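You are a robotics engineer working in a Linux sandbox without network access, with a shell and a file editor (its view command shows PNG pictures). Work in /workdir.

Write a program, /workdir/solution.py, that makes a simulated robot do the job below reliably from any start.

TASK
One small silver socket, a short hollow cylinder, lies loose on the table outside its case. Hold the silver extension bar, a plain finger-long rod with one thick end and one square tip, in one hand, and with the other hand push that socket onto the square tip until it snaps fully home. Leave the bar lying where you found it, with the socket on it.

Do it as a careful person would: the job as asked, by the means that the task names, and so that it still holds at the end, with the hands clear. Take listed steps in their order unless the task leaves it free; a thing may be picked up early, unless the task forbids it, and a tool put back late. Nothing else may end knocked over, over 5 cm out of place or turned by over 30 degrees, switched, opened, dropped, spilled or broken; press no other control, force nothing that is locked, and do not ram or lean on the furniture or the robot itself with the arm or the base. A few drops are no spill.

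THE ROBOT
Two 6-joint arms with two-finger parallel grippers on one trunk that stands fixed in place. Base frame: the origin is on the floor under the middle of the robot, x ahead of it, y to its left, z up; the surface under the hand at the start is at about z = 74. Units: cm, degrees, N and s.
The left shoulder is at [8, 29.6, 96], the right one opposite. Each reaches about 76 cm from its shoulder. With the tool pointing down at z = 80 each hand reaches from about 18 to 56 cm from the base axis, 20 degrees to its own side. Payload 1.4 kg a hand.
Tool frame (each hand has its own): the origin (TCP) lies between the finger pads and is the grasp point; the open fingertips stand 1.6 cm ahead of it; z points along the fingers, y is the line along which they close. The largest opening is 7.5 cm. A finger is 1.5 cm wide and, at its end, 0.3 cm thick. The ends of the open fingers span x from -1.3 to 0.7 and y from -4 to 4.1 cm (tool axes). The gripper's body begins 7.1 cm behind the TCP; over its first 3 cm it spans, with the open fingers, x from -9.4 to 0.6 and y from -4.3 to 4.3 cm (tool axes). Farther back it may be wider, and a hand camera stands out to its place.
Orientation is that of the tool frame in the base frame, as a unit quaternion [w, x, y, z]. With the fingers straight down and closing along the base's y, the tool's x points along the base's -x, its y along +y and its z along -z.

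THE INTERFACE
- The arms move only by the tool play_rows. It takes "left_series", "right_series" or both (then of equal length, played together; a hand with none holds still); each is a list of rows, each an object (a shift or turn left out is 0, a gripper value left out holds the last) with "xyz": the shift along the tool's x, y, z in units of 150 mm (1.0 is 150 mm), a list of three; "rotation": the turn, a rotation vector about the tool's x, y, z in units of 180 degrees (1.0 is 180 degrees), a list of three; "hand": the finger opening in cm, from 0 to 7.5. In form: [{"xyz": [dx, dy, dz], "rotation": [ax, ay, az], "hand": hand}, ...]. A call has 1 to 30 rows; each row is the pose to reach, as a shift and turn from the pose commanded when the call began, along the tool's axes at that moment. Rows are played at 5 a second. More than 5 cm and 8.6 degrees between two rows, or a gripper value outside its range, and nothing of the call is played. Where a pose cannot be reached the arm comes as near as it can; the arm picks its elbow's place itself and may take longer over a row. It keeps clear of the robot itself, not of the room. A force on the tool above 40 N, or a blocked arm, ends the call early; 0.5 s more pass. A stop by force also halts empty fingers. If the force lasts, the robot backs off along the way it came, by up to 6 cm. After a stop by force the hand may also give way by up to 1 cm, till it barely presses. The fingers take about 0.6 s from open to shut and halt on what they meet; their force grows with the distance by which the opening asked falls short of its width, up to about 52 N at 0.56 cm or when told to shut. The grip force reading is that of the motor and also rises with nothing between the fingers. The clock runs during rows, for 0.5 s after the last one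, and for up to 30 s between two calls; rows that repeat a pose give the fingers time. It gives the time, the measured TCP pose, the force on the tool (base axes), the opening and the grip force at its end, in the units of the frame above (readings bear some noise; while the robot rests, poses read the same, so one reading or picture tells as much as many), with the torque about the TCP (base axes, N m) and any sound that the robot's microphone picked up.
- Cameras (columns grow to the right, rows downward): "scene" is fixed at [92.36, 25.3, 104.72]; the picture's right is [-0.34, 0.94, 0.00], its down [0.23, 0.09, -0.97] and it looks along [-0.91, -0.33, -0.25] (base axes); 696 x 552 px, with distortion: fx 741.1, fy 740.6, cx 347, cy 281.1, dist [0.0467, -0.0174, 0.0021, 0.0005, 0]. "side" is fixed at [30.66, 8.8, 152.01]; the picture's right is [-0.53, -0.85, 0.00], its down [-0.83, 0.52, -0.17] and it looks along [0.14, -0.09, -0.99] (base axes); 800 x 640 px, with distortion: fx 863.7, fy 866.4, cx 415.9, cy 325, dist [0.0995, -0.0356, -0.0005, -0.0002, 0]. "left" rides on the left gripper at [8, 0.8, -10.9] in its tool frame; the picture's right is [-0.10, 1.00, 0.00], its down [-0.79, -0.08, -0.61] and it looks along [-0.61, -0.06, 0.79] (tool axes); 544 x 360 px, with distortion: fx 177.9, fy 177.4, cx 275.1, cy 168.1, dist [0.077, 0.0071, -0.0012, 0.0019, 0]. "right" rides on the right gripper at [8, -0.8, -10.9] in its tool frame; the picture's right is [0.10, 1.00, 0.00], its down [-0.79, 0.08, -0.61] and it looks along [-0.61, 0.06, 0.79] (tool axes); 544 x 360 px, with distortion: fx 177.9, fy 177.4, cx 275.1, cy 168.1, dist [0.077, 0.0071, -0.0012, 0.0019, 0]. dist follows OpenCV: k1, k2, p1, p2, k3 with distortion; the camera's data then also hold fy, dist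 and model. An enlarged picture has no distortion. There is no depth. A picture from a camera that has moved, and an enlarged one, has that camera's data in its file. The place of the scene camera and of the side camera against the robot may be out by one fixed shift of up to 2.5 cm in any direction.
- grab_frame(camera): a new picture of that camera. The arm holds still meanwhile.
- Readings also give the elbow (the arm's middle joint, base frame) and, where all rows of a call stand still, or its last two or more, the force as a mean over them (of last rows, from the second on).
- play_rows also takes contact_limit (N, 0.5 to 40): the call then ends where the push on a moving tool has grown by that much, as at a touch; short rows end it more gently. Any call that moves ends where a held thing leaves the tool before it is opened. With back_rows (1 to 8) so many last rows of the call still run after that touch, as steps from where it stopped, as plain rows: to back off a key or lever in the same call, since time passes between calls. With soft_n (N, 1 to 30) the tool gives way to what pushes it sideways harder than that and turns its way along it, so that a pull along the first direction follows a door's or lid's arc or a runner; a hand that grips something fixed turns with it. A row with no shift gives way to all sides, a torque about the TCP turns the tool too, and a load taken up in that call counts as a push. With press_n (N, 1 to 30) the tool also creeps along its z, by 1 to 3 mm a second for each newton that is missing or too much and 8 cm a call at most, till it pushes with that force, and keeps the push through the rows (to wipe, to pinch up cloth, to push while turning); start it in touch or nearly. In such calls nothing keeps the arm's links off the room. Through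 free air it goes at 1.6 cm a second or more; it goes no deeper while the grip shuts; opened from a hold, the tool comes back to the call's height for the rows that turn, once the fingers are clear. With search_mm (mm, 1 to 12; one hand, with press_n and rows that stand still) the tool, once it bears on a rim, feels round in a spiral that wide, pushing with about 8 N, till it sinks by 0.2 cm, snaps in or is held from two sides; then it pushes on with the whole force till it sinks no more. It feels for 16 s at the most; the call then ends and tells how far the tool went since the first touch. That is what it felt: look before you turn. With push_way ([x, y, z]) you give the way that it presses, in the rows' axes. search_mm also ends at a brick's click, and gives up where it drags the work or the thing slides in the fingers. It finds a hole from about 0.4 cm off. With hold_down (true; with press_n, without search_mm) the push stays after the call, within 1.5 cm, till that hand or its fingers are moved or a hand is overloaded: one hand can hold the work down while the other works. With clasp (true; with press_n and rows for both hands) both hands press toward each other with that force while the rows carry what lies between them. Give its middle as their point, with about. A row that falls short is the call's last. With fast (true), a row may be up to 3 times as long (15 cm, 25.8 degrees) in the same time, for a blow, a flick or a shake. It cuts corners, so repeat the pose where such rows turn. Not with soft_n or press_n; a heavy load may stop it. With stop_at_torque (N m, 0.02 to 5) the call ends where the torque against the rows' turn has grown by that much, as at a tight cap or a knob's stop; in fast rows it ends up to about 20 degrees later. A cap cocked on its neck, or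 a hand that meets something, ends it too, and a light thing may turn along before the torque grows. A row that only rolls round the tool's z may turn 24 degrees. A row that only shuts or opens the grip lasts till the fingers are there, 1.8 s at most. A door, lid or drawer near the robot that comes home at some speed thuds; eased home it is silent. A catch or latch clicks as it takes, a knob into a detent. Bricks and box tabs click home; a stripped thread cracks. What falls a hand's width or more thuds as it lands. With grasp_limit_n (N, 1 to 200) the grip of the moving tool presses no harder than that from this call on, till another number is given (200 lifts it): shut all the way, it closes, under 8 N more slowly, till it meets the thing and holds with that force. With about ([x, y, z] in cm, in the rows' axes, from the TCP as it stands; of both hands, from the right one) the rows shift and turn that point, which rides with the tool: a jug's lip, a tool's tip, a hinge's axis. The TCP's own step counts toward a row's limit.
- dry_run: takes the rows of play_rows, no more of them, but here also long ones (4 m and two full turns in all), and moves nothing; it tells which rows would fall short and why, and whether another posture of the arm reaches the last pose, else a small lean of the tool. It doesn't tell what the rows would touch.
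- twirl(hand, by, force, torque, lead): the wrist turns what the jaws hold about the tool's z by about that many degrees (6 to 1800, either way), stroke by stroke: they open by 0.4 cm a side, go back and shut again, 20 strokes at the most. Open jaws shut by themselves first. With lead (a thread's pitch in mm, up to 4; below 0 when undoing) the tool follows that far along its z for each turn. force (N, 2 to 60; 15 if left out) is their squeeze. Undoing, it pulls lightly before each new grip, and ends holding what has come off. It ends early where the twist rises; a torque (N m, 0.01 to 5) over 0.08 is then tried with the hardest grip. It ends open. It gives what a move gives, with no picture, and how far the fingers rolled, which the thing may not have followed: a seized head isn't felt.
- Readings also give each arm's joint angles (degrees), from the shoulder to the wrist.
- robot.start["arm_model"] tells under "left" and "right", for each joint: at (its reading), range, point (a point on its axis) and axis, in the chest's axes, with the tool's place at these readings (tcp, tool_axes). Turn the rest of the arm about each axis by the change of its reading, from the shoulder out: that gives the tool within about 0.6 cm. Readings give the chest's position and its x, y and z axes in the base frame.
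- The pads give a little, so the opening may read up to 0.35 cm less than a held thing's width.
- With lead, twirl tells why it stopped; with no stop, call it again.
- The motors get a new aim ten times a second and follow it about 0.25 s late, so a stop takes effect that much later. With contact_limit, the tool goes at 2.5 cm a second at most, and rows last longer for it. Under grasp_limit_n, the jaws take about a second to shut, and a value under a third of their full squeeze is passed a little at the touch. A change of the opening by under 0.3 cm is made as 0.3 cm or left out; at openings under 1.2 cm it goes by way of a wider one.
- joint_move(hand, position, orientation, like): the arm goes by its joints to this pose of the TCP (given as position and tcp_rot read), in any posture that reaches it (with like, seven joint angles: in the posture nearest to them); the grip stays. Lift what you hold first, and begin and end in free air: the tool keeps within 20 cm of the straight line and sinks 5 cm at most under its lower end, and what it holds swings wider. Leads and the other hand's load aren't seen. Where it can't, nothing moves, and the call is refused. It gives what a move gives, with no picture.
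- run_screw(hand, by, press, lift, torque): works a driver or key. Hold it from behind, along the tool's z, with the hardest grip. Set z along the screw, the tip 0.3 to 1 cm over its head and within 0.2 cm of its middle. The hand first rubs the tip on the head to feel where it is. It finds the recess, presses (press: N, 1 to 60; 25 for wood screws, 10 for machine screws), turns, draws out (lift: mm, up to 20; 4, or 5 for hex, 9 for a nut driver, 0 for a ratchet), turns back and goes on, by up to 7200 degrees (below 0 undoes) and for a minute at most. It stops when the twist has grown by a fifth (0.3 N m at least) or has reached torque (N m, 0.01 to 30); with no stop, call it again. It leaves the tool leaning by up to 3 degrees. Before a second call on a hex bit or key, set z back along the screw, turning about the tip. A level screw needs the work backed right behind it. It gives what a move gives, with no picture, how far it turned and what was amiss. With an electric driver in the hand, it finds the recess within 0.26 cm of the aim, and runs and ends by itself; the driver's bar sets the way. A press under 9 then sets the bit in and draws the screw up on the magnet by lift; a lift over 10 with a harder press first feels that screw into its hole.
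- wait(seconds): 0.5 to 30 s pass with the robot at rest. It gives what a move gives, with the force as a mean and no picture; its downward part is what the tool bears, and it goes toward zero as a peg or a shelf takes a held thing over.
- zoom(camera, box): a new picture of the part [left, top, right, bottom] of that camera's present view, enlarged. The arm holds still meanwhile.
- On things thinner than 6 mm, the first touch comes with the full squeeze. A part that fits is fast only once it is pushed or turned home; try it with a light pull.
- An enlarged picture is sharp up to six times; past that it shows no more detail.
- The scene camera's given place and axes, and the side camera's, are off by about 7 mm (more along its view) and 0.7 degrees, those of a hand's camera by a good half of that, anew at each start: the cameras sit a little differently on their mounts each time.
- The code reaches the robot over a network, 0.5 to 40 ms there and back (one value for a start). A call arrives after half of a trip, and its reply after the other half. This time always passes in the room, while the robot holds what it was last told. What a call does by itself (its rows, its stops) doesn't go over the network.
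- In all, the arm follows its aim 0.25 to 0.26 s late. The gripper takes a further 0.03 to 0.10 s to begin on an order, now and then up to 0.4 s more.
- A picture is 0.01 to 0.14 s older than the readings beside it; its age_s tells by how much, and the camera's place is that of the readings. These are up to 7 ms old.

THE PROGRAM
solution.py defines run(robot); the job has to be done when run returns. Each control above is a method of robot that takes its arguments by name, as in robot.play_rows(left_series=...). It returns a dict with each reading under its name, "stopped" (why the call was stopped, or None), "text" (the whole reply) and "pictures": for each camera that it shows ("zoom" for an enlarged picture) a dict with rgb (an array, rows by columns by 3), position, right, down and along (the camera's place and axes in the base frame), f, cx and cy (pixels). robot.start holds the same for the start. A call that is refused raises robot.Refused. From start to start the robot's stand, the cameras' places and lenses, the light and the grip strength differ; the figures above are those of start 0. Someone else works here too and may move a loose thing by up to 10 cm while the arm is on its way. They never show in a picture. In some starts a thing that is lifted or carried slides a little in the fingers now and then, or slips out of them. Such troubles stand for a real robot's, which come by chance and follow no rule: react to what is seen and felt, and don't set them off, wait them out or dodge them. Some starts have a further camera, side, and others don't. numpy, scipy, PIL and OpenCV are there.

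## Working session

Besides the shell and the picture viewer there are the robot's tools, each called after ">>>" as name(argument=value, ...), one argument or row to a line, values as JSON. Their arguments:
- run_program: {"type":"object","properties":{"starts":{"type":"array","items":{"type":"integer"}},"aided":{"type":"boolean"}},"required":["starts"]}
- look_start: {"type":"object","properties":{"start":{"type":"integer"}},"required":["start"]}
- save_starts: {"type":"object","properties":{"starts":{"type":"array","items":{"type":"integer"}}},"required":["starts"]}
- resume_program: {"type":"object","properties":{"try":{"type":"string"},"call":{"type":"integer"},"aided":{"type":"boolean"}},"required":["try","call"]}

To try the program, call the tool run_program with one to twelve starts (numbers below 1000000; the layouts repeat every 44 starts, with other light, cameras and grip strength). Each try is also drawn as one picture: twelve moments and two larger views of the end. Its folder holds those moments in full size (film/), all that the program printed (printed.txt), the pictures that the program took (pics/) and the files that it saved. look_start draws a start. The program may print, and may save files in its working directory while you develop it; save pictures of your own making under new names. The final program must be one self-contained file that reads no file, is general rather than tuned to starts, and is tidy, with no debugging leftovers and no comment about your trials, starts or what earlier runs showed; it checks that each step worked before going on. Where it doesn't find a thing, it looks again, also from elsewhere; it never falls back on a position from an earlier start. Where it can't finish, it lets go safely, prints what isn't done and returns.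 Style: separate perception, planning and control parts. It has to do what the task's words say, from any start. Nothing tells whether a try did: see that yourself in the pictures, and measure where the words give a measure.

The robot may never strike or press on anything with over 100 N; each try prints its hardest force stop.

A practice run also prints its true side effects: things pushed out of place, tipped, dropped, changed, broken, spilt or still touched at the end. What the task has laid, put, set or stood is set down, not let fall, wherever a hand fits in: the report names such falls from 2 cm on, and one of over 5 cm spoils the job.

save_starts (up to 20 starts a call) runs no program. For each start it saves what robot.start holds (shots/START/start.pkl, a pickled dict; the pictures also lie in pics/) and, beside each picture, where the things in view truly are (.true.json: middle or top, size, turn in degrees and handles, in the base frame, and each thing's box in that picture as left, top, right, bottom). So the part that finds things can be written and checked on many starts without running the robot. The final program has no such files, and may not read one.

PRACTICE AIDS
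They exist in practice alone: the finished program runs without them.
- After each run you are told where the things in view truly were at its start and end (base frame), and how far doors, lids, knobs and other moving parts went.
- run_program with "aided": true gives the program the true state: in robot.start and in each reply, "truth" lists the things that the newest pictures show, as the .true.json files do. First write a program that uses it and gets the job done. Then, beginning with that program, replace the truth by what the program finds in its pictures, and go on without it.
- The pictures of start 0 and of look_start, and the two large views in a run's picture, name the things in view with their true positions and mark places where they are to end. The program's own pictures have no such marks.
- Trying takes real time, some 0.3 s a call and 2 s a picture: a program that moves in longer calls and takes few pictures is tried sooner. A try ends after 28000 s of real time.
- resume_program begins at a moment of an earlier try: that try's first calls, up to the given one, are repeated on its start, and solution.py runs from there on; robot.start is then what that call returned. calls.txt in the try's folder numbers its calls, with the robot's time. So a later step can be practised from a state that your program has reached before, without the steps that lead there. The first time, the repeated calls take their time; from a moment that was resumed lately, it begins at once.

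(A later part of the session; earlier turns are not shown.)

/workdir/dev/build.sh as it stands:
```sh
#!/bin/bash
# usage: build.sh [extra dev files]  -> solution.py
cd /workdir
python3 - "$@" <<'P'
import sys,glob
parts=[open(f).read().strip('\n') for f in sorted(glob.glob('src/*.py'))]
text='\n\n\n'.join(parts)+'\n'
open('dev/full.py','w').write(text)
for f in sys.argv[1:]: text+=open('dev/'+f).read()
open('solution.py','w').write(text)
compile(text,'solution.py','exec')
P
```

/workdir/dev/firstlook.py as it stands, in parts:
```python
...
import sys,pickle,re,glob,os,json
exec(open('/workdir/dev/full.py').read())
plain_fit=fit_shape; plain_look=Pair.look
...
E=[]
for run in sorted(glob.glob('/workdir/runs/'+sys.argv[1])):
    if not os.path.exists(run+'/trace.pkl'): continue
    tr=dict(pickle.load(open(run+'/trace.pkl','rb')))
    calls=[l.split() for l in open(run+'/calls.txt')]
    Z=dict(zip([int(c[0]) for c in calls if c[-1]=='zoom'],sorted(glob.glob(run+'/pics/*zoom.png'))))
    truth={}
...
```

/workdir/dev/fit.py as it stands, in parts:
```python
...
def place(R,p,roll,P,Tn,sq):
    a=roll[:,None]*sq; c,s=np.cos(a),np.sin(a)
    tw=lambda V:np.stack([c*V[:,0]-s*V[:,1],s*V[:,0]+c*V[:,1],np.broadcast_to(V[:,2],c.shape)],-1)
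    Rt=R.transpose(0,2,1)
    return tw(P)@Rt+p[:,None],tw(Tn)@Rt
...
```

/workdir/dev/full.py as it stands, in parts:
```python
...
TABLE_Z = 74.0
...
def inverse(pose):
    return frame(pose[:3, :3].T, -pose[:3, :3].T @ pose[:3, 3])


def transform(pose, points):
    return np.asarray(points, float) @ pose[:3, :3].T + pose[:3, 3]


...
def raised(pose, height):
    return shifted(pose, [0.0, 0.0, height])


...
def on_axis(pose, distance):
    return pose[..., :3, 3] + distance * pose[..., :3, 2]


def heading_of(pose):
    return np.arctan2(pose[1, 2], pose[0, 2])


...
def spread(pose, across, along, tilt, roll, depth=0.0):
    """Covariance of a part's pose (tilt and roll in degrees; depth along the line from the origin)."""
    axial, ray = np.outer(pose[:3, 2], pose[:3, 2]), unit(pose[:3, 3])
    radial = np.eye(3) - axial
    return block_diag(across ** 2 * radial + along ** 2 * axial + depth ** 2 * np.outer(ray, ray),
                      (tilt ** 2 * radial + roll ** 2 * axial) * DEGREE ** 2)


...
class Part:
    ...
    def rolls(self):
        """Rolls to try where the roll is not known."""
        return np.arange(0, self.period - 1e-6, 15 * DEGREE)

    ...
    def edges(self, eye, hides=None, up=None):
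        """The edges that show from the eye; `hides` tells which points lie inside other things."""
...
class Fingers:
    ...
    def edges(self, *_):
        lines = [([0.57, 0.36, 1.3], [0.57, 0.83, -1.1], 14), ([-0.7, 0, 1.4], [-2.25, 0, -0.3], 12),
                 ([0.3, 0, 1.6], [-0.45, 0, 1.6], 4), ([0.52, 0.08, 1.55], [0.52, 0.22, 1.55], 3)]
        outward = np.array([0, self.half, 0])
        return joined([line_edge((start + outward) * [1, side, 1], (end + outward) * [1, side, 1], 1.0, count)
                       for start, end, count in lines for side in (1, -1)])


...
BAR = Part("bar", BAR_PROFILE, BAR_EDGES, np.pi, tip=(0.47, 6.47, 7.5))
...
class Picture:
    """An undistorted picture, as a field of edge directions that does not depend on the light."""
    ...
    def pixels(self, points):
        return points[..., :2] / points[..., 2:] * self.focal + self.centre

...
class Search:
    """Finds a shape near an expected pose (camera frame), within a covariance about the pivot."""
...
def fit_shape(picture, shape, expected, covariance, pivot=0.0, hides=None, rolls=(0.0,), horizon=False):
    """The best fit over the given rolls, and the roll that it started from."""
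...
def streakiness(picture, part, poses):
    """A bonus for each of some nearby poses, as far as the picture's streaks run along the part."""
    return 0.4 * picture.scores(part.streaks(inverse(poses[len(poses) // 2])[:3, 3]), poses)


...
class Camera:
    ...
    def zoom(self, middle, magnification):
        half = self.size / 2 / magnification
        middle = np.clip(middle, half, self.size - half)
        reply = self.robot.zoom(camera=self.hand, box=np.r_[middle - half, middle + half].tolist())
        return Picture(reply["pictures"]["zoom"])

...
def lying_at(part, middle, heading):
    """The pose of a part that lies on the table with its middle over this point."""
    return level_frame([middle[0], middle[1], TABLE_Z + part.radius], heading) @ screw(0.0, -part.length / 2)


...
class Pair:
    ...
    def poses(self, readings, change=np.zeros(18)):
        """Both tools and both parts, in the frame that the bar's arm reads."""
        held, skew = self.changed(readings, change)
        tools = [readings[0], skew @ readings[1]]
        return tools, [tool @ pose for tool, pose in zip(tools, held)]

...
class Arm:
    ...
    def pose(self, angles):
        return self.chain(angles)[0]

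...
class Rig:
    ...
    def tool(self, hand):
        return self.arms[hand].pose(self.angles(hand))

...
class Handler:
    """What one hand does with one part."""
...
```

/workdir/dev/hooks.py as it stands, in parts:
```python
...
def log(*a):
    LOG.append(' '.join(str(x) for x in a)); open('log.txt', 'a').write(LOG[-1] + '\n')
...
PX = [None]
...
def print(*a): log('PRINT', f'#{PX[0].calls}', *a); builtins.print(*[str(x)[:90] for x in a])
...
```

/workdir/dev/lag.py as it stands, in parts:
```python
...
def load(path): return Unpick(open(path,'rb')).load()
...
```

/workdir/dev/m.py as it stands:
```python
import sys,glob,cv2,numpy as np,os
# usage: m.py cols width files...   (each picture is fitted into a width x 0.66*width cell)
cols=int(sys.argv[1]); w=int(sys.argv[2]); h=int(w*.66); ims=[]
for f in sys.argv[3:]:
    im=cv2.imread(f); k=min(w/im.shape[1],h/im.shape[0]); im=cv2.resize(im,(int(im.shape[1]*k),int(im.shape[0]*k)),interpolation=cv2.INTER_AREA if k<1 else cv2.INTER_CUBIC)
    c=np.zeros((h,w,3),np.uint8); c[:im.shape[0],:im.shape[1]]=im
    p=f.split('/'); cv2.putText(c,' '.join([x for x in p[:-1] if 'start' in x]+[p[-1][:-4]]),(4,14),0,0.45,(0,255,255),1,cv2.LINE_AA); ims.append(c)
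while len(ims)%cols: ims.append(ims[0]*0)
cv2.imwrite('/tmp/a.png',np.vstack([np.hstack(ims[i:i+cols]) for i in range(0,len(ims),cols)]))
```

```bash
cd /workdir && ls shots | tr '\n' ' '; echo; ls runs | tr '\n' ' ' | cut -c1-3000; nproc; free -g | head -2; df -h /workdir | tail -1; cat dev/batch.py | head -30; cat dev/collect.py | head -60
```

```text
0 1 10 11 12 13 14 15 16 17 18 19 2 20 21 22 23 24 25 26 27 28 29 3 30 31 32 33 34 35 36 37 38 39 4 40 41 42 43 44 45 46 47 5 6 7 8 9 
004_start0 005_start0 005_start1 006_start0 007_start0 008_start0 009_start0 010_start0 011_start0 012_start0 013_start0 014_start0 015_start0 016_start0 017_start0 018_start2 019_start10 019_start3 019_start4 019_start5 019_start6 019_start7 019_start8 019_start9 020_start2 021_start2 022_start2 023_start2 024_start2 025_start2 026_start2 027_start2 028_start11 028_start12 028_start13 028_start14 028_start15 028_start16 028_start17 028_start18 028_start19 028_start20 028_start21 028_start22 029_start11 029_start13 029_start17 029_start18 029_start23 029_start24 030_start13 031_start13 031_start17 031_start25 031_start26 031_start27 031_start28 031_start29 031_start30 031_start31 031_start32 031_start33 031_start34 032_start35 032_start36 032_start37 032_start38 032_start39 032_start40 032_start41 032_start42 032_start43 032_start44 033_start36 033_start41 033_start44 033_start45 033_start46 033_start47 033_start5 033_start6 033_start7 033_start8 034_start100 034_start101 034_start102 034_start103 034_start104 034_start105 034_start106 034_start107 034_start108 034_start109 034_start110 034_start111 035_start105 035_start110 036_start110 036_start13 036_start17 036_start25 036_start30 036_start38 037_start38 038_start105 038_start110 038_start13 038_start17 038_start2 038_start21 038_start35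 038_start38 038_start40 038_start41 038_start42 038_start43 039_start105 040_start105 041_start105 042_start112 042_start113 042_start114 042_start115 042_start116 042_start117 042_start118 042_start119 042_start120 042_start121 042_start122 042_start123 043_start105 043_start110 043_start114 043_start122 043_start13 043_start2 043_start30 043_start38 044_start36 044_start38 044_start41 044_start42 044_start44 044_start45 044_start6 044_start8 
2
               total        used        free      shared  buff/cache   available
Mem:               3           0           3           0           0           3
/dev/vda        252G  6.3G   75G   8% /
def brot(a,t):
    K=np.cross(np.eye(3),a); return np.eye(3)+np.sin(t)[:,None,None]*K+(1-np.cos(t))[:,None,None]*(K@K)
def bjac(A,Q):
    N=len(Q); R=np.tile(np.eye(3),(N,1,1)); t=np.zeros((N,3)); P=[];X=[]
    for j,(p,a) in enumerate(zip(A.pt,A.ax)):
        P.append(R@p+t); X.append(R@a); R=R@brot(a,Q[:,j]-A.at[j]); t=P[-1]-R@p
    M=np.tile(np.eye(4),(N,1,1)); M[:,:3,:3]=R; M[:,:3,3]=t; M=M@A.tool; P=np.stack(P,1); X=np.stack(X,1)
    return M,np.concatenate([np.cross(X,M[:,None,:3,3]-P),X],2).transpose(0,2,1),P
def bik(A,G,q0=None,n=25):
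    Q=np.tile(np.radians([0,30,100,20,90,0]),(len(G),1)) if q0 is None else np.broadcast_to(q0,(len(G),6)).copy()
    if q0 is None: Q[:,0]=np.arctan2(G[:,1,3]-A.pt[0][1],G[:,0,3]-A.pt[0][0])
    W=np.array([1,1,1,20,20,20.])
    for _ in range(n):
        M,J,P=bjac(A,Q); e=np.c_[G[:,:3,3]-M[:,:3,3],Rot.from_matrix(G[:,:3,:3]@M[:,:3,:3].transpose(0,2,1)).as_rotvec()]*W
        J=J*W[:,None]; Jt=J.transpose(0,2,1); d=np.linalg.solve(Jt@J+np.eye(6),Jt@e[...,None])[...,0]
        d*=np.minimum(1,.5/(np.abs(d).max(1,keepdims=True)+1e-9)); Q=np.clip(Q+d,A.rng[:,0],A.rng[:,1])
    m=np.degrees(np.minimum(Q-A.rng[:,0],A.rng[:,1]-Q).min(1))
    return Q,m-5*np.linalg.norm(e,axis=1),J,P
def mate_tools(V,phi,gap,held):
    N=len(V); M=np.tile(np.eye(4),(N,1,1)); M[:,:3,3]=V[:,:3]
    M[:,:3,:3]=Rot.from_euler('ZXY',V[:,3:],degrees=True).as_matrix()@np.array([[0,1,0],[0,0,-1],[-1,0,0.]])
    def level(X): return X@T(rot([0,0,-np.arctan2(X[1,0],X[1,1])]))
    L=M@T(rot([0,0,-np.radians(phi)/2]),[0,0,-7.5-gap/2])@inv(level(held['left'])); Rr=M@T(rot([0,0,np.radians(phi)/2]),[0,0,gap/2])@FLIP@T(p=[0,0,-2.5])@inv(level(held['right']))
    return {'left':L,'right':Rr}
def plan_mate(A,held,phi,z=79.5):
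    mu=np.array([35,np.sign(phi)*8,z,np.sign(phi)*22,0,-7.]); sd=np.array([3,4,0,10,0,12.])
    for it in range(3):
        V=mu+sd*RNG.normal(size=(120,6)); sc=np.full(len(V),99.)
        for gap in (7,-1):
            for h,G in mate_tools(V,phi,gap,held).items():
def run(robot):
    PX[0] = px = Proxy(robot); job = Job(px); rig = job.rig; out = []
    for t in robot.start['truth']:
        if t['name'] in ('extension bar', '10 mm socket'): px.truth[t['name']] = t
    rng = np.random.default_rng(int(abs(robot.start['left_position'][0]) * 100))
    for thing, other in ((job.bar, job.socket), (job.socket, job.bar)):
        job.stand_by(other); hand = thing.hand; cam = job.cameras[hand]
        views = [next(lookouts())]
        for k in range(2):
            while True:
                c = np.array(px.truth['10 mm socket']['centre']); a = rng.uniform(-130, 30) * SIDE[hand]
                axes = Rotation.from_euler('ZY', [a, 160], degrees=True).as_matrix(); d = rng.uniform(4, 16)
                G = frame(axes, [c[0] - d * np.cos(a * DEGREE) + rng.normal(0, 2), c[1] - d * np.sin(a * DEGREE) + rng.normal(0, 2), 96])
                if rig.arms[hand].solve(G)[1] > 3: break
            views.append(G)
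        for G in views:
            rig.move({hand: G}, 7.5, 3.5)
            if not cam.calibrated: cam.calibrate(rig.opening(hand))
            tool = rig.tool(hand); wide = cam.zoom([cam.matrix[0, 2], 0.0], 2.5)
            mid = (np.array(px.truth['10 mm socket']['centre']) * 2 + px.truth['extension bar']['centre']) / 3
            near = cam.zoom(cam.framing(transform(inverse(tool), [mid]), 1)[0], 6)
            out.append(dict(hand=hand, tool=tool, mount=cam.mount, truth=dict(px.truth), wide=dict(rgb=wide.rgb, f=wide.focal, cx=wide.centre[0], cy=wide.centre[1]), near=dict(rgb=near.rgb, f=near.focal, cx=near.centre[0], cy=near.centre[1])))
    pickle.dump(out, open('views.pkl', 'wb'))
```

>>> save_starts(
  starts=[112,113,114,115,116,117,118,119,120,121,122,123,105,110],
)

```text
shots/112: start.pkl, pics/000_scene.true.json, pics/000_right.true.json, pics/000_left.true.json, pics/000_side.true.json
shots/113: start.pkl, pics/000_scene.true.json, pics/000_right.true.json, pics/000_left.true.json, pics/000_side.true.json
shots/114: start.pkl, pics/000_scene.true.json, pics/000_right.true.json, pics/000_left.true.json, pics/000_side.true.json
shots/115: start.pkl, pics/000_scene.true.json, pics/000_right.true.json, pics/000_left.true.json, pics/000_side.true.json
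shots/116: start.pkl, pics/000_scene.true.json, pics/000_right.true.json, pics/000_left.true.json, pics/000_side.true.json
shots/117: start.pkl, pics/000_scene.true.json, pics/000_right.true.json, pics/000_left.true.json, pics/000_side.true.json
shots/118: start.pkl, pics/000_scene.true.json, pics/000_right.true.json, pics/000_left.true.json, pics/000_side.true.json
shots/119: start.pkl, pics/000_scene.true.json, pics/000_right.true.json, pics/000_left.true.json, pics/000_side.true.json
shots/120: start.pkl, pics/000_scene.true.json, pics/000_right.true.json, pics/000_left.true.json, pics/000_side.true.json
shots/121: start.pkl, pics/000_scene.true.json, pics/000_right.true.json, pics/000_left.true.json, pics/000_side.true.json
shots/122: start.pkl, pics/000_scene.true.json, pics/000_right.true.json, pics/000_left.true.json, pics/000_side.true.json
shots/123: start.pkl, pics/000_scene.true.json, pics/000_right.true.json, pics/000_left.true.json, pics/000_side.true.json
shots/105: start.pkl, pics/000_scene.true.json, pics/000_right.true.json, pics/000_left.true.json, pics/000_side.true.json
shots/110: start.pkl, pics/000_scene.true.json, pics/000_right.true.json, pics/000_left.true.json, pics/000_side.true.json
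```

```bash
cd /workdir && cat > dev/sightlog.py <<'P'

_sight0 = Handler.sight
def _sight(self, poses, doubt, rolls=(0.0,), part=None):
    fit = _sight0(self, poses, doubt, rolls, part); p = part or self.thing.part
    log('SIGHT', PX[0].calls, p.name[:3], 'held' if self.thing.held is not None else 'lying', f'tool {self.rig.tool(self.hand)[2,3]-TABLE_Z:.1f} score {fit.score:.2f}',
        f'dz {on_axis(fit.pose, p.length/2)[2]-TABLE_Z-p.radius:.2f} from {on_axis(poses[0], p.length/2)[2]-TABLE_Z-p.radius:.2f} pitch {np.degrees(np.arcsin(fit.pose[2,2])):.1f}')
    return fit
Handler.sight = _sight
P
dev/build.sh hooks.py; ls runs/042_start112 | grep -v "^o" | head -30; ls runs/042_start112/pics | head -5; time python3 dev/replay.py 043_start13 /workdir/dev/sightlog.py; grep SIGHT /tmp/rp/043_start13/log.txt
```

```text
calls.txt
film
film.png
log.txt
pics
printed.txt
solution.py
state_0_take_stock.pkl
state_113_check_hold.pkl
state_114_meet.pkl
state_139_engage.pkl
state_143_press_home.pkl
state_147_take_stock.pkl
state_149_check_hold.pkl
state_150_put_back.pkl
state_152_lay_down.pkl
state_167_take_stock.pkl
state_1_take.pkl
state_36_take.pkl
state_36_take_stock.pkl
state_75_check_hold.pkl
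state_77_take.pkl
trace.pkl
000_left.json
000_left.png
000_right.json
000_right.png
000_scene.json
Setback: the bar was not found within reach
SIGHT 8 bar lying tool 24.6 score 0.50 dz -0.38 from -0.43 pitch -2.8
SIGHT 11 bar lying tool 10.8 score 0.54 dz -0.23 from -0.38 pitch -2.3
SIGHT 13 bar lying tool 7.2 score 0.64 dz -0.27 from -0.23 pitch -2.1
SIGHT 15 bar lying tool 4.4 score 0.64 dz -0.13 from -0.27 pitch -2.4
SIGHT 17 bar lying tool 2.9 score 0.67 dz -0.14 from -0.13 pitch -2.4
SIGHT 19 bar lying tool 2.2 score 0.68 dz -0.09 from -0.14 pitch -2.4
SIGHT 21 bar lying tool 2.1 score 0.69 dz -0.18 from -0.09 pitch -2.5
SIGHT 23 bar lying tool 5.8 score 0.09 dz 0.29 from -0.18 pitch -3.5
SIGHT 74 bar lying tool 5.8 score 0.22 dz -0.32 from 0.11 pitch -1.4
real	1m15.792s
user	1m12.269s
sys	0m1.576s
```

```bash
cd /workdir && ls runs/044_start44/pics | sed -n 1,30p | tr '\n' ' '; ls runs/044_start44/*.pkl; sed -n '/^take #117/,/fit #200/p' runs/044_start45/log.txt | grep -E "^  fit|spots|truth" | cut -c1-160 | head -50
```

```text
000_left.json 000_left.png 000_right.json 000_right.png 000_scene.json 000_scene.png 000_side.json 000_side.png 004_zoom.json 004_zoom.png 005_zoom.json 005_zoom.png 006_zoom.json 006_zoom.png 007_zoom.json 007_zoom.png 008_zoom.json 008_zoom.png 010_zoom.json 010_zoom.png 013_zoom.json 013_zoom.png 014_zoom.json 014_zoom.png 016_zoom.json 016_zoom.png 020_zoom.json 020_zoom.png 025_zoom.json 025_zoom.png runs/044_start44/state_1_take.pkl
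runs/044_start44/state_36_check_hold.pkl
runs/044_start44/state_37_lay_down.pkl
runs/044_start44/state_50_take.pkl
runs/044_start44/state_583_check_hold.pkl
runs/044_start44/state_584_lay_down.pkl
runs/044_start44/state_602_take.pkl
runs/044_start44/state_602_take_stock.pkl
runs/044_start44/state_643_check_hold.pkl
runs/044_start44/state_644_lay_down.pkl
runs/044_start44/state_657_take.pkl
runs/044_start44/state_697_check_hold.pkl
runs/044_start44/state_699_take.pkl
runs/044_start44/state_733_check_hold.pkl
runs/044_start44/state_734_meet.pkl
runs/044_start44/state_758_engage.pkl
runs/044_start44/state_762_press_home.pkl
runs/044_start44/state_766_take_stock.pkl
runs/044_start44/state_769_check_hold.pkl
runs/044_start44/state_770_put_back.pkl
runs/044_start44/state_772_lay_down.pkl
runs/044_start44/state_787_take.pkl
runs/044_start44/state_827_check_hold.pkl
runs/044_start44/state_828_lay_down.pkl
runs/044_start44/state_846_take_stock.pkl
runs/044_start44/trace.pkl
  truth #119 t=172.6 [('ext', [46.3, 12.6, 74.7], -102.0, 92), ('10 ', [49.7, 0.0, 74.8], -90.0, 90)]
  fit #119 fingers 0.66 roll 0 d [ 0.1   0.18 -0.46] [ 0. -0. -0.]
  truth #120 t=172.6 [('ext', [46.3, 12.6, 74.7], -102.0, 92), ('10 ', [49.7, 0.0, 74.8], -90.0, 90)]
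  spots #120 bar [[46.0, 9.75], [60.25, -15.25], [49.75, -2.5]]
  truth #121 t=172.6 [('ext', [46.3, 12.6, 74.7], -102.0, 92), ('10 ', [49.7, 0.0, 74.8], -90.0, 90)]
  fit #121 bar 0.52 roll 150 d [ 0.42 -0.23  0.68] [ -3.   -4.6 -11.4]
  fit #121 bar 0.29 roll 120 d [ 0.9  -1.37  2.57] [ 6.5 -0.5  2.7]
  fit #121 bar 0.26 roll 120 d [ 0.19 -0.82  1.37] [ -6.3   7.7 -15.3]
  fit #121 bar 0.25 roll 60 d [ 0.33 -0.67  1.25] [ -4.1 -11.9  -6.4]
  truth #122 t=172.6 [('ext', [46.3, 12.6, 74.7], -102.0, 92), ('10 ', [49.7, 0.0, 74.8], -90.0, 90)]
  fit #122 bar 0.20 roll 60 d [-0.23  0.26  0.46] [ 2.5 -4.6 -8.9]
  fit #122 bar 0.19 roll 150 d [-0.44 -0.    0.79] [ 6.7 -2.5  0.8]
  fit #122 bar 0.13 roll 90 d [-0.18  0.15  0.68] [-1.6 -2.7  7.8]
  fit #122 bar 0.15 roll 60 d [-0.52  0.03  1.87] [-6.  -6.7  6.2]
  truth #123 t=172.6 [('ext', [46.3, 12.6, 74.7], -102.0, 92), ('10 ', [49.7, 0.0, 74.8], -90.0, 90)]
  fit #123 bar 0.15 roll 90 d [-0.18 -0.19  1.59] [8.1 4.8 2.3]
  fit #123 bar 0.14 roll 90 d [0.14 0.08 0.54] [8.  0.6 3. ]
  fit #123 bar 0.07 roll 30 d [-0.16  0.07 -0.21] [3.4 9.1 1.1]
  fit #123 bar 0.10 roll 30 d [-0.08  1.16 -2.36] [11.4 -1.  -0.4]
  truth #124 t=172.6 [('ext', [46.3, 12.6, 74.7], -102.0, 92), ('10 ', [49.7, 0.0, 74.8], -90.0, 90)]
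  fit #124 bar 0.51 roll 165 d [ 0.14 -0.17  0.26] [-5.  -4.2 -4.9]
  fit #124 bar 0.34 roll 105 d [ 0.03  0.04 -0.07] [-7.8  0.1  0.5]
  truth #126 t=187.4 [('ext', [46.3, 12.6, 74.7], -102.0, 92), ('10 ', [49.7, 0.0, 74.8], -90.0, 90)]
  fit #126 fingers 0.83 roll 0 d [ 0.1   0.17 -0.46] [ 0. -0. -0.]
  truth #127 t=187.4 [('ext', [46.3, 12.6, 74.7], -102.0, 92), ('10 ', [49.7, 0.0, 74.8], -90.0, 90)]
  fit #127 bar 0.43 roll 90 d [ 1.58 -0.47  3.46] [-2.2  4.8  4.4]
  fit #127 bar 0.34 roll 90 d [ 1.39 -2.    2.43] [3.1 4.3 5.4]
  fit #127 bar 0.45 roll 0 d [ 1.6  -0.66  3.87] [-5.5  5.   4.3]
  fit #127 bar 0.35 roll 105 d [ 1.27 -2.39  2.01] [-0.6  1.3 -2.6]
  truth #129 t=195.3 [('ext', [46.3, 12.6, 74.7], -102.0, 92), ('10 ', [49.7, 0.0, 74.8], -90.0, 90)]
  fit #129 fingers 0.83 roll 0 d [ 0.1   0.17 -0.45] [ 0. -0. -0.]
  truth #130 t=195.3 [('ext', [46.3, 12.6, 74.7], -102.0, 92), ('10 ', [49.7, 0.0, 74.8], -90.0, 90)]
  fit #130 bar 0.42 roll 105 d [ 0.02  0.19 -0.72] [-1.  -0.3  0.2]
  fit #130 bar 0.35 roll 165 d [ 0.05  0.28 -0.72] [-3.7  0.4 -0.1]
  fit #130 bar 0.43 roll 105 d [-0.06 -0.1   0.98] [2.5 3.  4.2]
  fit #130 bar 0.40 roll 150 d [-0.36 -2.27  0.48] [-9.3 12.2 15.1]
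  truth #132 t=201.1 [('ext', [46.3, 12.6, 74.7], -102.0, 92), ('10 ', [49.7, 0.0, 74.8], -90.0, 90)]
  fit #132 bar 0.45 roll 90 d [-0.11  0.39 -0.67] [0.8 2.9 4.6]
  fit #132 bar 0.37 roll 0 d [-0.41 -1.63 -0.38] [-3.   3.9  5.7]
  fit #132 bar 0.46 roll 0 d [-0.08  0.7  -1.3 ] [6.1 2.  6. ]
  fit #132 bar 0.38 roll 15 d [-0.42 -1.7  -0.29] [-2.4  3.1  4.9]
  truth #136 t=208.5 [('ext', [46.3, 12.6, 74.7], -102.0, 92), ('10 ', [49.7, 0.0, 74.8], -90.0, 90)]
  fit #136 bar 0.42 roll 0 d [ 0.03  0.15 -0.77] [-1.7  3.7  3.2]
  fit #136 bar 0.44 roll 0 d [ 0.03  0.23 -1.  ] [-0.5  2.1  1. ]
  truth #145 t=216.6 [('ext', [46.3, 12.6, 74.7], -102.0, 92), ('10 ', [49.7, 0.0, 74.8], -90.0, 90)]
  fit #145 bar 0.41 roll 0 d [-0.03 -0.02 -0.04] [0.4 3.7 4.8]
  fit #145 bar 0.43 roll 0 d [-0.03  0.02 -0.19] [1.2 2.5 3.3]
  truth #154 t=225.3 [('ext', [46.3, 12.6, 74.7], -102.0, 92), ('10 ', [49.7, 0.0, 74.8], -90.0, 90)]
  fit #154 bar 0.40 roll 0 d [ 0.25 -0.07 -0.04] [ 0.6 -0.8 -0.3]
  fit #154 bar 0.43 roll 0 d [ 0.18  0.16 -0.77] [ 4.5 -3.3 -6. ]
```

```bash
cd /workdir && cat > dev/off.py <<'P'
"""offline access to a recorded run: pictures by call number, readings, job state"""
import sys, pickle, glob, json, re, os, cv2, numpy as np
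os.makedirs('/tmp/off', exist_ok=True); os.chdir('/tmp/off')
exec(open('/workdir/dev/full.py').read())
_plain = dict(fit_shape=fit_shape)
np.set_printoptions(precision=2, suppress=True, linewidth=200)
class Unpick(pickle.Unpickler):
    def persistent_load(s, n): return None if n == 'robot' else globals()[n]
class Run:
    def __init__(s, name):
        s.dir = '/workdir/runs/' + name; s.trace = dict(pickle.load(open(s.dir + '/trace.pkl', 'rb')))
        calls = [l.split() for l in open(s.dir + '/calls.txt').read().strip().split('\n')]
        zs = sorted(glob.glob(s.dir + '/pics/*zoom.png'), key=lambda f: int(os.path.basename(f).split('_')[0]))
        s.zooms = dict(zip([int(c[0]) for c in calls if c[3] == 'zoom'], zs))
        s.states = sorted((int(os.path.basename(f).split('_')[1]), f) for f in glob.glob(s.dir + '/state_*.pkl'))
    def job(s, call):
        f = next((f for n, f in s.states if n >= call), s.states[-1][1]); job = Unpick(open(f, 'rb')).load()[0]
        job.rig.reading = s.trace[max(n for n in s.trace if n <= call)]; return job
    def picture(s, call):
        f = s.zooms[call]; j = json.load(open(f[:-4] + '.json')); j['rgb'] = cv2.imread(f)[..., ::-1].copy(); return Picture(j)
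def overlay(pic, part, pose, text=''):
    im = cv2.resize(cv2.cvtColor(pic.rgb, cv2.COLOR_RGB2BGR), None, fx=1.5, fy=1.5, interpolation=cv2.INTER_CUBIC)
    e = Search(pic, part, pose, np.eye(6), 0, None, True).edges(pose)
    for p in pic.pixels(transform(pose, e.points)):
        if np.abs(p).max() < 5000: cv2.circle(im, tuple(int(v) for v in ((p + .5) * 1.5 - .5) * 4), 4, (0, 255, 0), -1, cv2.LINE_AA, 2)
    cv2.putText(im, text, (5, 530), 0, .9, (255, 0, 255), 2); return im
P
cat > dev/o1.py <<'P'
exec(open('/workdir/dev/off.py').read())
k=0
for name, call, mid, head in (('044_start44', 60, (37.7,7.9), 46), ('044_start45', 127, (46.3,12.6), 168)):
    r = Run(name); job = r.job(call); cam = job.cameras['left']; tool = job.rig.tool('left'); pic = r.picture(call); eye = tool @ cam.mount
    print(name, 'eye', eye[:3,3])
    for flip in (0, 180):
      p = lying_at(BAR, mid, np.radians(head+flip))
      for dz in (1, 0.5, 0, -0.5, -1, -1.5, -2, -3, -3.5):
        q = raised(p, dz); e = inverse(eye) @ q; up = pic.up
        cov = block_diag(1.7**2*(np.eye(3)-np.outer(up,up)) + 0.15**2*np.outer(up,up), spread(e,1,1,5,6)[3:,3:])
        fit,_ = fit_shape(pic, BAR, e, cov, BAR.length/2, None, BAR.rolls(), True); b = eye @ fit.pose
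        print(flip, dz, round(fit.score,2), round(float(streakiness(pic,BAR,fit.pose[None])[0]),2), on_axis(b,3.75), round(np.degrees(heading_of(b))), round(np.degrees(np.arcsin(b[2,2]))))
        if flip==0 and dz in (0,-3.5): cv2.imwrite(f'/tmp/off/v{k}.png', overlay(pic,BAR,fit.pose,f'{fit.score:.2f}')[:, 200:620]); k+=1
P
dev/build.sh; python3 dev/o1.py; python3 dev/m.py 4 420 /tmp/off/v0.png /tmp/off/v1.png /tmp/off/v2.png /tmp/off/v3.png
```

```text
044_start44 eye [42.76 11.65 94.59]
0 1 0.44 0.15 [38.09  8.01 75.7 ] 43 8
0 0.5 0.47 0.16 [37.99  7.94 75.28] 43 5
0 0 0.46 0.17 [37.84  7.84 74.74] 44 1
0 -0.5 0.47 0.17 [37.69  7.8  74.25] 45 -5
0 -1 0.47 0.17 [37.63  7.75 73.93] 45 -7
0 -1.5 0.47 0.16 [37.16  8.2  73.35] 40 -3
0 -2 0.48 0.17 [36.87  7.13 72.75] 44 7
0 -3 0.5 0.17 [36.6   6.89 71.76] 43 1
0 -3.5 0.49 0.16 [36.44  6.79 71.26] 44 -3
180 1 0.35 0.15 [38.05  7.99 75.73] -136 -5
180 0.5 0.38 0.14 [37.96  7.9  75.28] -136 -2
180 0 0.4 0.14 [37.82  7.79 74.75] -136 3
180 -0.5 0.44 0.15 [37.76  7.74 74.4 ] -136 6
180 -1 0.41 0.12 [37.71  7.69 74.1 ] -136 8
180 -1.5 0.38 0.15 [37.55  7.8  73.35] -132 5
180 -2 0.38 0.14 [37.09  8.18 72.88] -139 6
180 -3 0.42 0.16 [37.43  7.67 71.75] -135 6
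180 -3.5 0.45 0.16 [37.35  7.64 71.32] -135 7
044_start45 eye [36.09 13.13 91.83]
0 1 0.39 0.21 [46.   11.55 75.82] 168 2
0 0.5 0.42 0.22 [46.32 11.47 75.29] 168 -1
0 0 0.43 0.21 [46.61 11.45 74.8 ] 169 -5
0 -0.5 0.41 0.15 [46.87 11.47 74.39] 170 -8
0 -1 0.41 0.12 [47.89 11.29 73.77] 169 3
0 -1.5 0.38 0.16 [48.21 11.21 73.3 ] 167 1
0 -2 0.37 0.16 [46.45 11.72 72.95] 170 0
0 -3 0.34 0.17 [47.53 11.51 71.88] 172 4
0 -3.5 0.36 0.19 [47.88 11.11 71.37] 167 -2
180 1 0.3 0.19 [46.44 11.42 75.73] -10 -2
180 0.5 0.33 0.22 [46.69 11.39 75.26] -10 1
180 0 0.33 0.18 [46.68 11.42 74.81] -11 9
180 -0.5 0.3 0.14 [45.37 11.85 74.38] -9 6
180 -1 0.31 0.19 [45.62 11.64 73.81] -10 -3
180 -1.5 0.32 0.2 [47.44 11.18 73.35] -13 0
180 -2 0.33 0.14 [46.   11.62 72.81] -10 -2
180 -3 0.33 0.14 [47.59 11.39 71.83] -11 1
180 -3.5 0.33 0.18 [47.65 11.33 71.31] -12 -3
```

View /tmp/a.png

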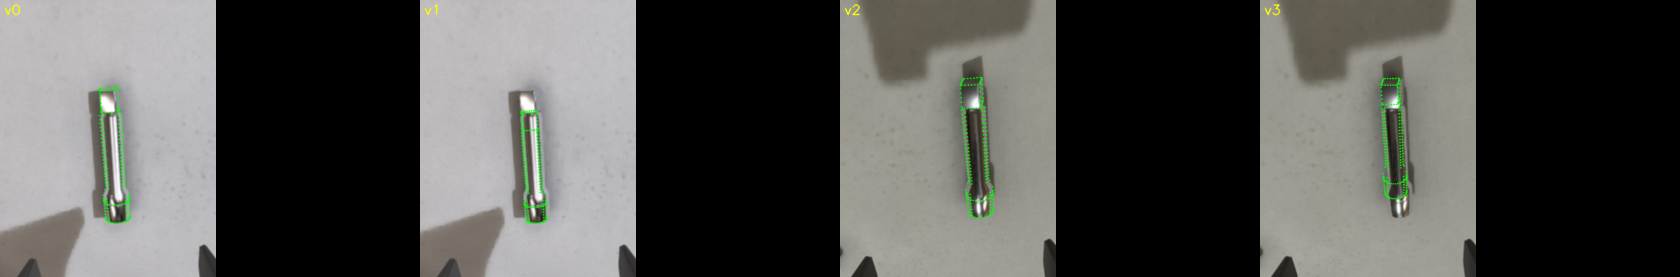

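```bash
cd /workdir && cat > dev/o2.py <<'P'
exec(open('/workdir/dev/off.py').read())
out=[]
for d in sorted(glob.glob('/workdir/runs/03[2-9]_*')+glob.glob('/workdir/runs/04*')):
    for f in glob.glob(d+'/state_*_check_hold.pkl'):
        try:
            st=Unpick(open(f,'rb')).load(); th=st[1].thing
        except Exception as e: continue
        if th.place is not None and th.place[2,3]<76.8:
            out.append((on_axis(th.place, th.part.length/2)[2]-TABLE_Z-th.part.radius, np.degrees(np.arcsin(th.place[2,2])), th.part.name, d[-12:], os.path.basename(f)))
out.sort(); z=np.array([o[0] for o in out]); print(len(z), z.mean(), z.std(), np.percentile(z,[0,2,10,50,90,98,100]))
print(np.percentile([o[1] for o in out],[0,2,10,50,90,98,100]))
for o in out[:6]+out[-6:]: print(o)
P
python3 dev/o2.py
```

```text
203 0.13555507873767467 0.5430828321519928 [-1.57 -0.67 -0.43  0.05  1.05  1.35  1.41]
[-13.61  -4.21  -2.66  -0.72   3.45   4.34  16.02]
(np.float64(-1.5653791251019005), np.float64(-11.618985030591121), 'bar', '/044_start44', 'state_583_check_hold.pkl')
(np.float64(-1.1560125933553298), np.float64(-13.609294353941852), 'bar', '/044_start45', 'state_3037_check_hold.pkl')
(np.float64(-0.8284407883116119), np.float64(-4.393507335145656), 'bar', '/032_start42', 'state_143_check_hold.pkl')
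(np.float64(-0.7572377657770931), np.float64(-4.472111692141587), 'bar', '/044_start42', 'state_36_check_hold.pkl')
(np.float64(-0.6716626550987729), np.float64(-2.59409133019902), 'bar', 's/043_start2', 'state_41_check_hold.pkl')
(np.float64(-0.6395100128838623), np.float64(-2.587606958533164), 'bar', '/033_start46', 'state_132_check_hold.pkl')
(np.float64(1.3510068674064892), np.float64(4.336536618708863), 'socket', '038_start105', 'state_91_check_hold.pkl')
(np.float64(1.351492228573711), np.float64(4.409982570161992), 'socket', '036_start110', 'state_75_check_hold.pkl')
(np.float64(1.3660976191119185), np.float64(4.3144751721531565), 'socket', '/036_start17', 'state_83_check_hold.pkl')
(np.float64(1.396226830223362), np.float64(16.023021703226078), 'socket', '/036_start38', 'state_438_check_hold.pkl')
(np.float64(1.4012814176130415), np.float64(3.917802814973226), 'socket', '/038_start17', 'state_72_check_hold.pkl')
(np.float64(1.4097256905390547), np.float64(3.816634355572065), 'socket', '035_start105', 'state_77_check_hold.pkl')
```

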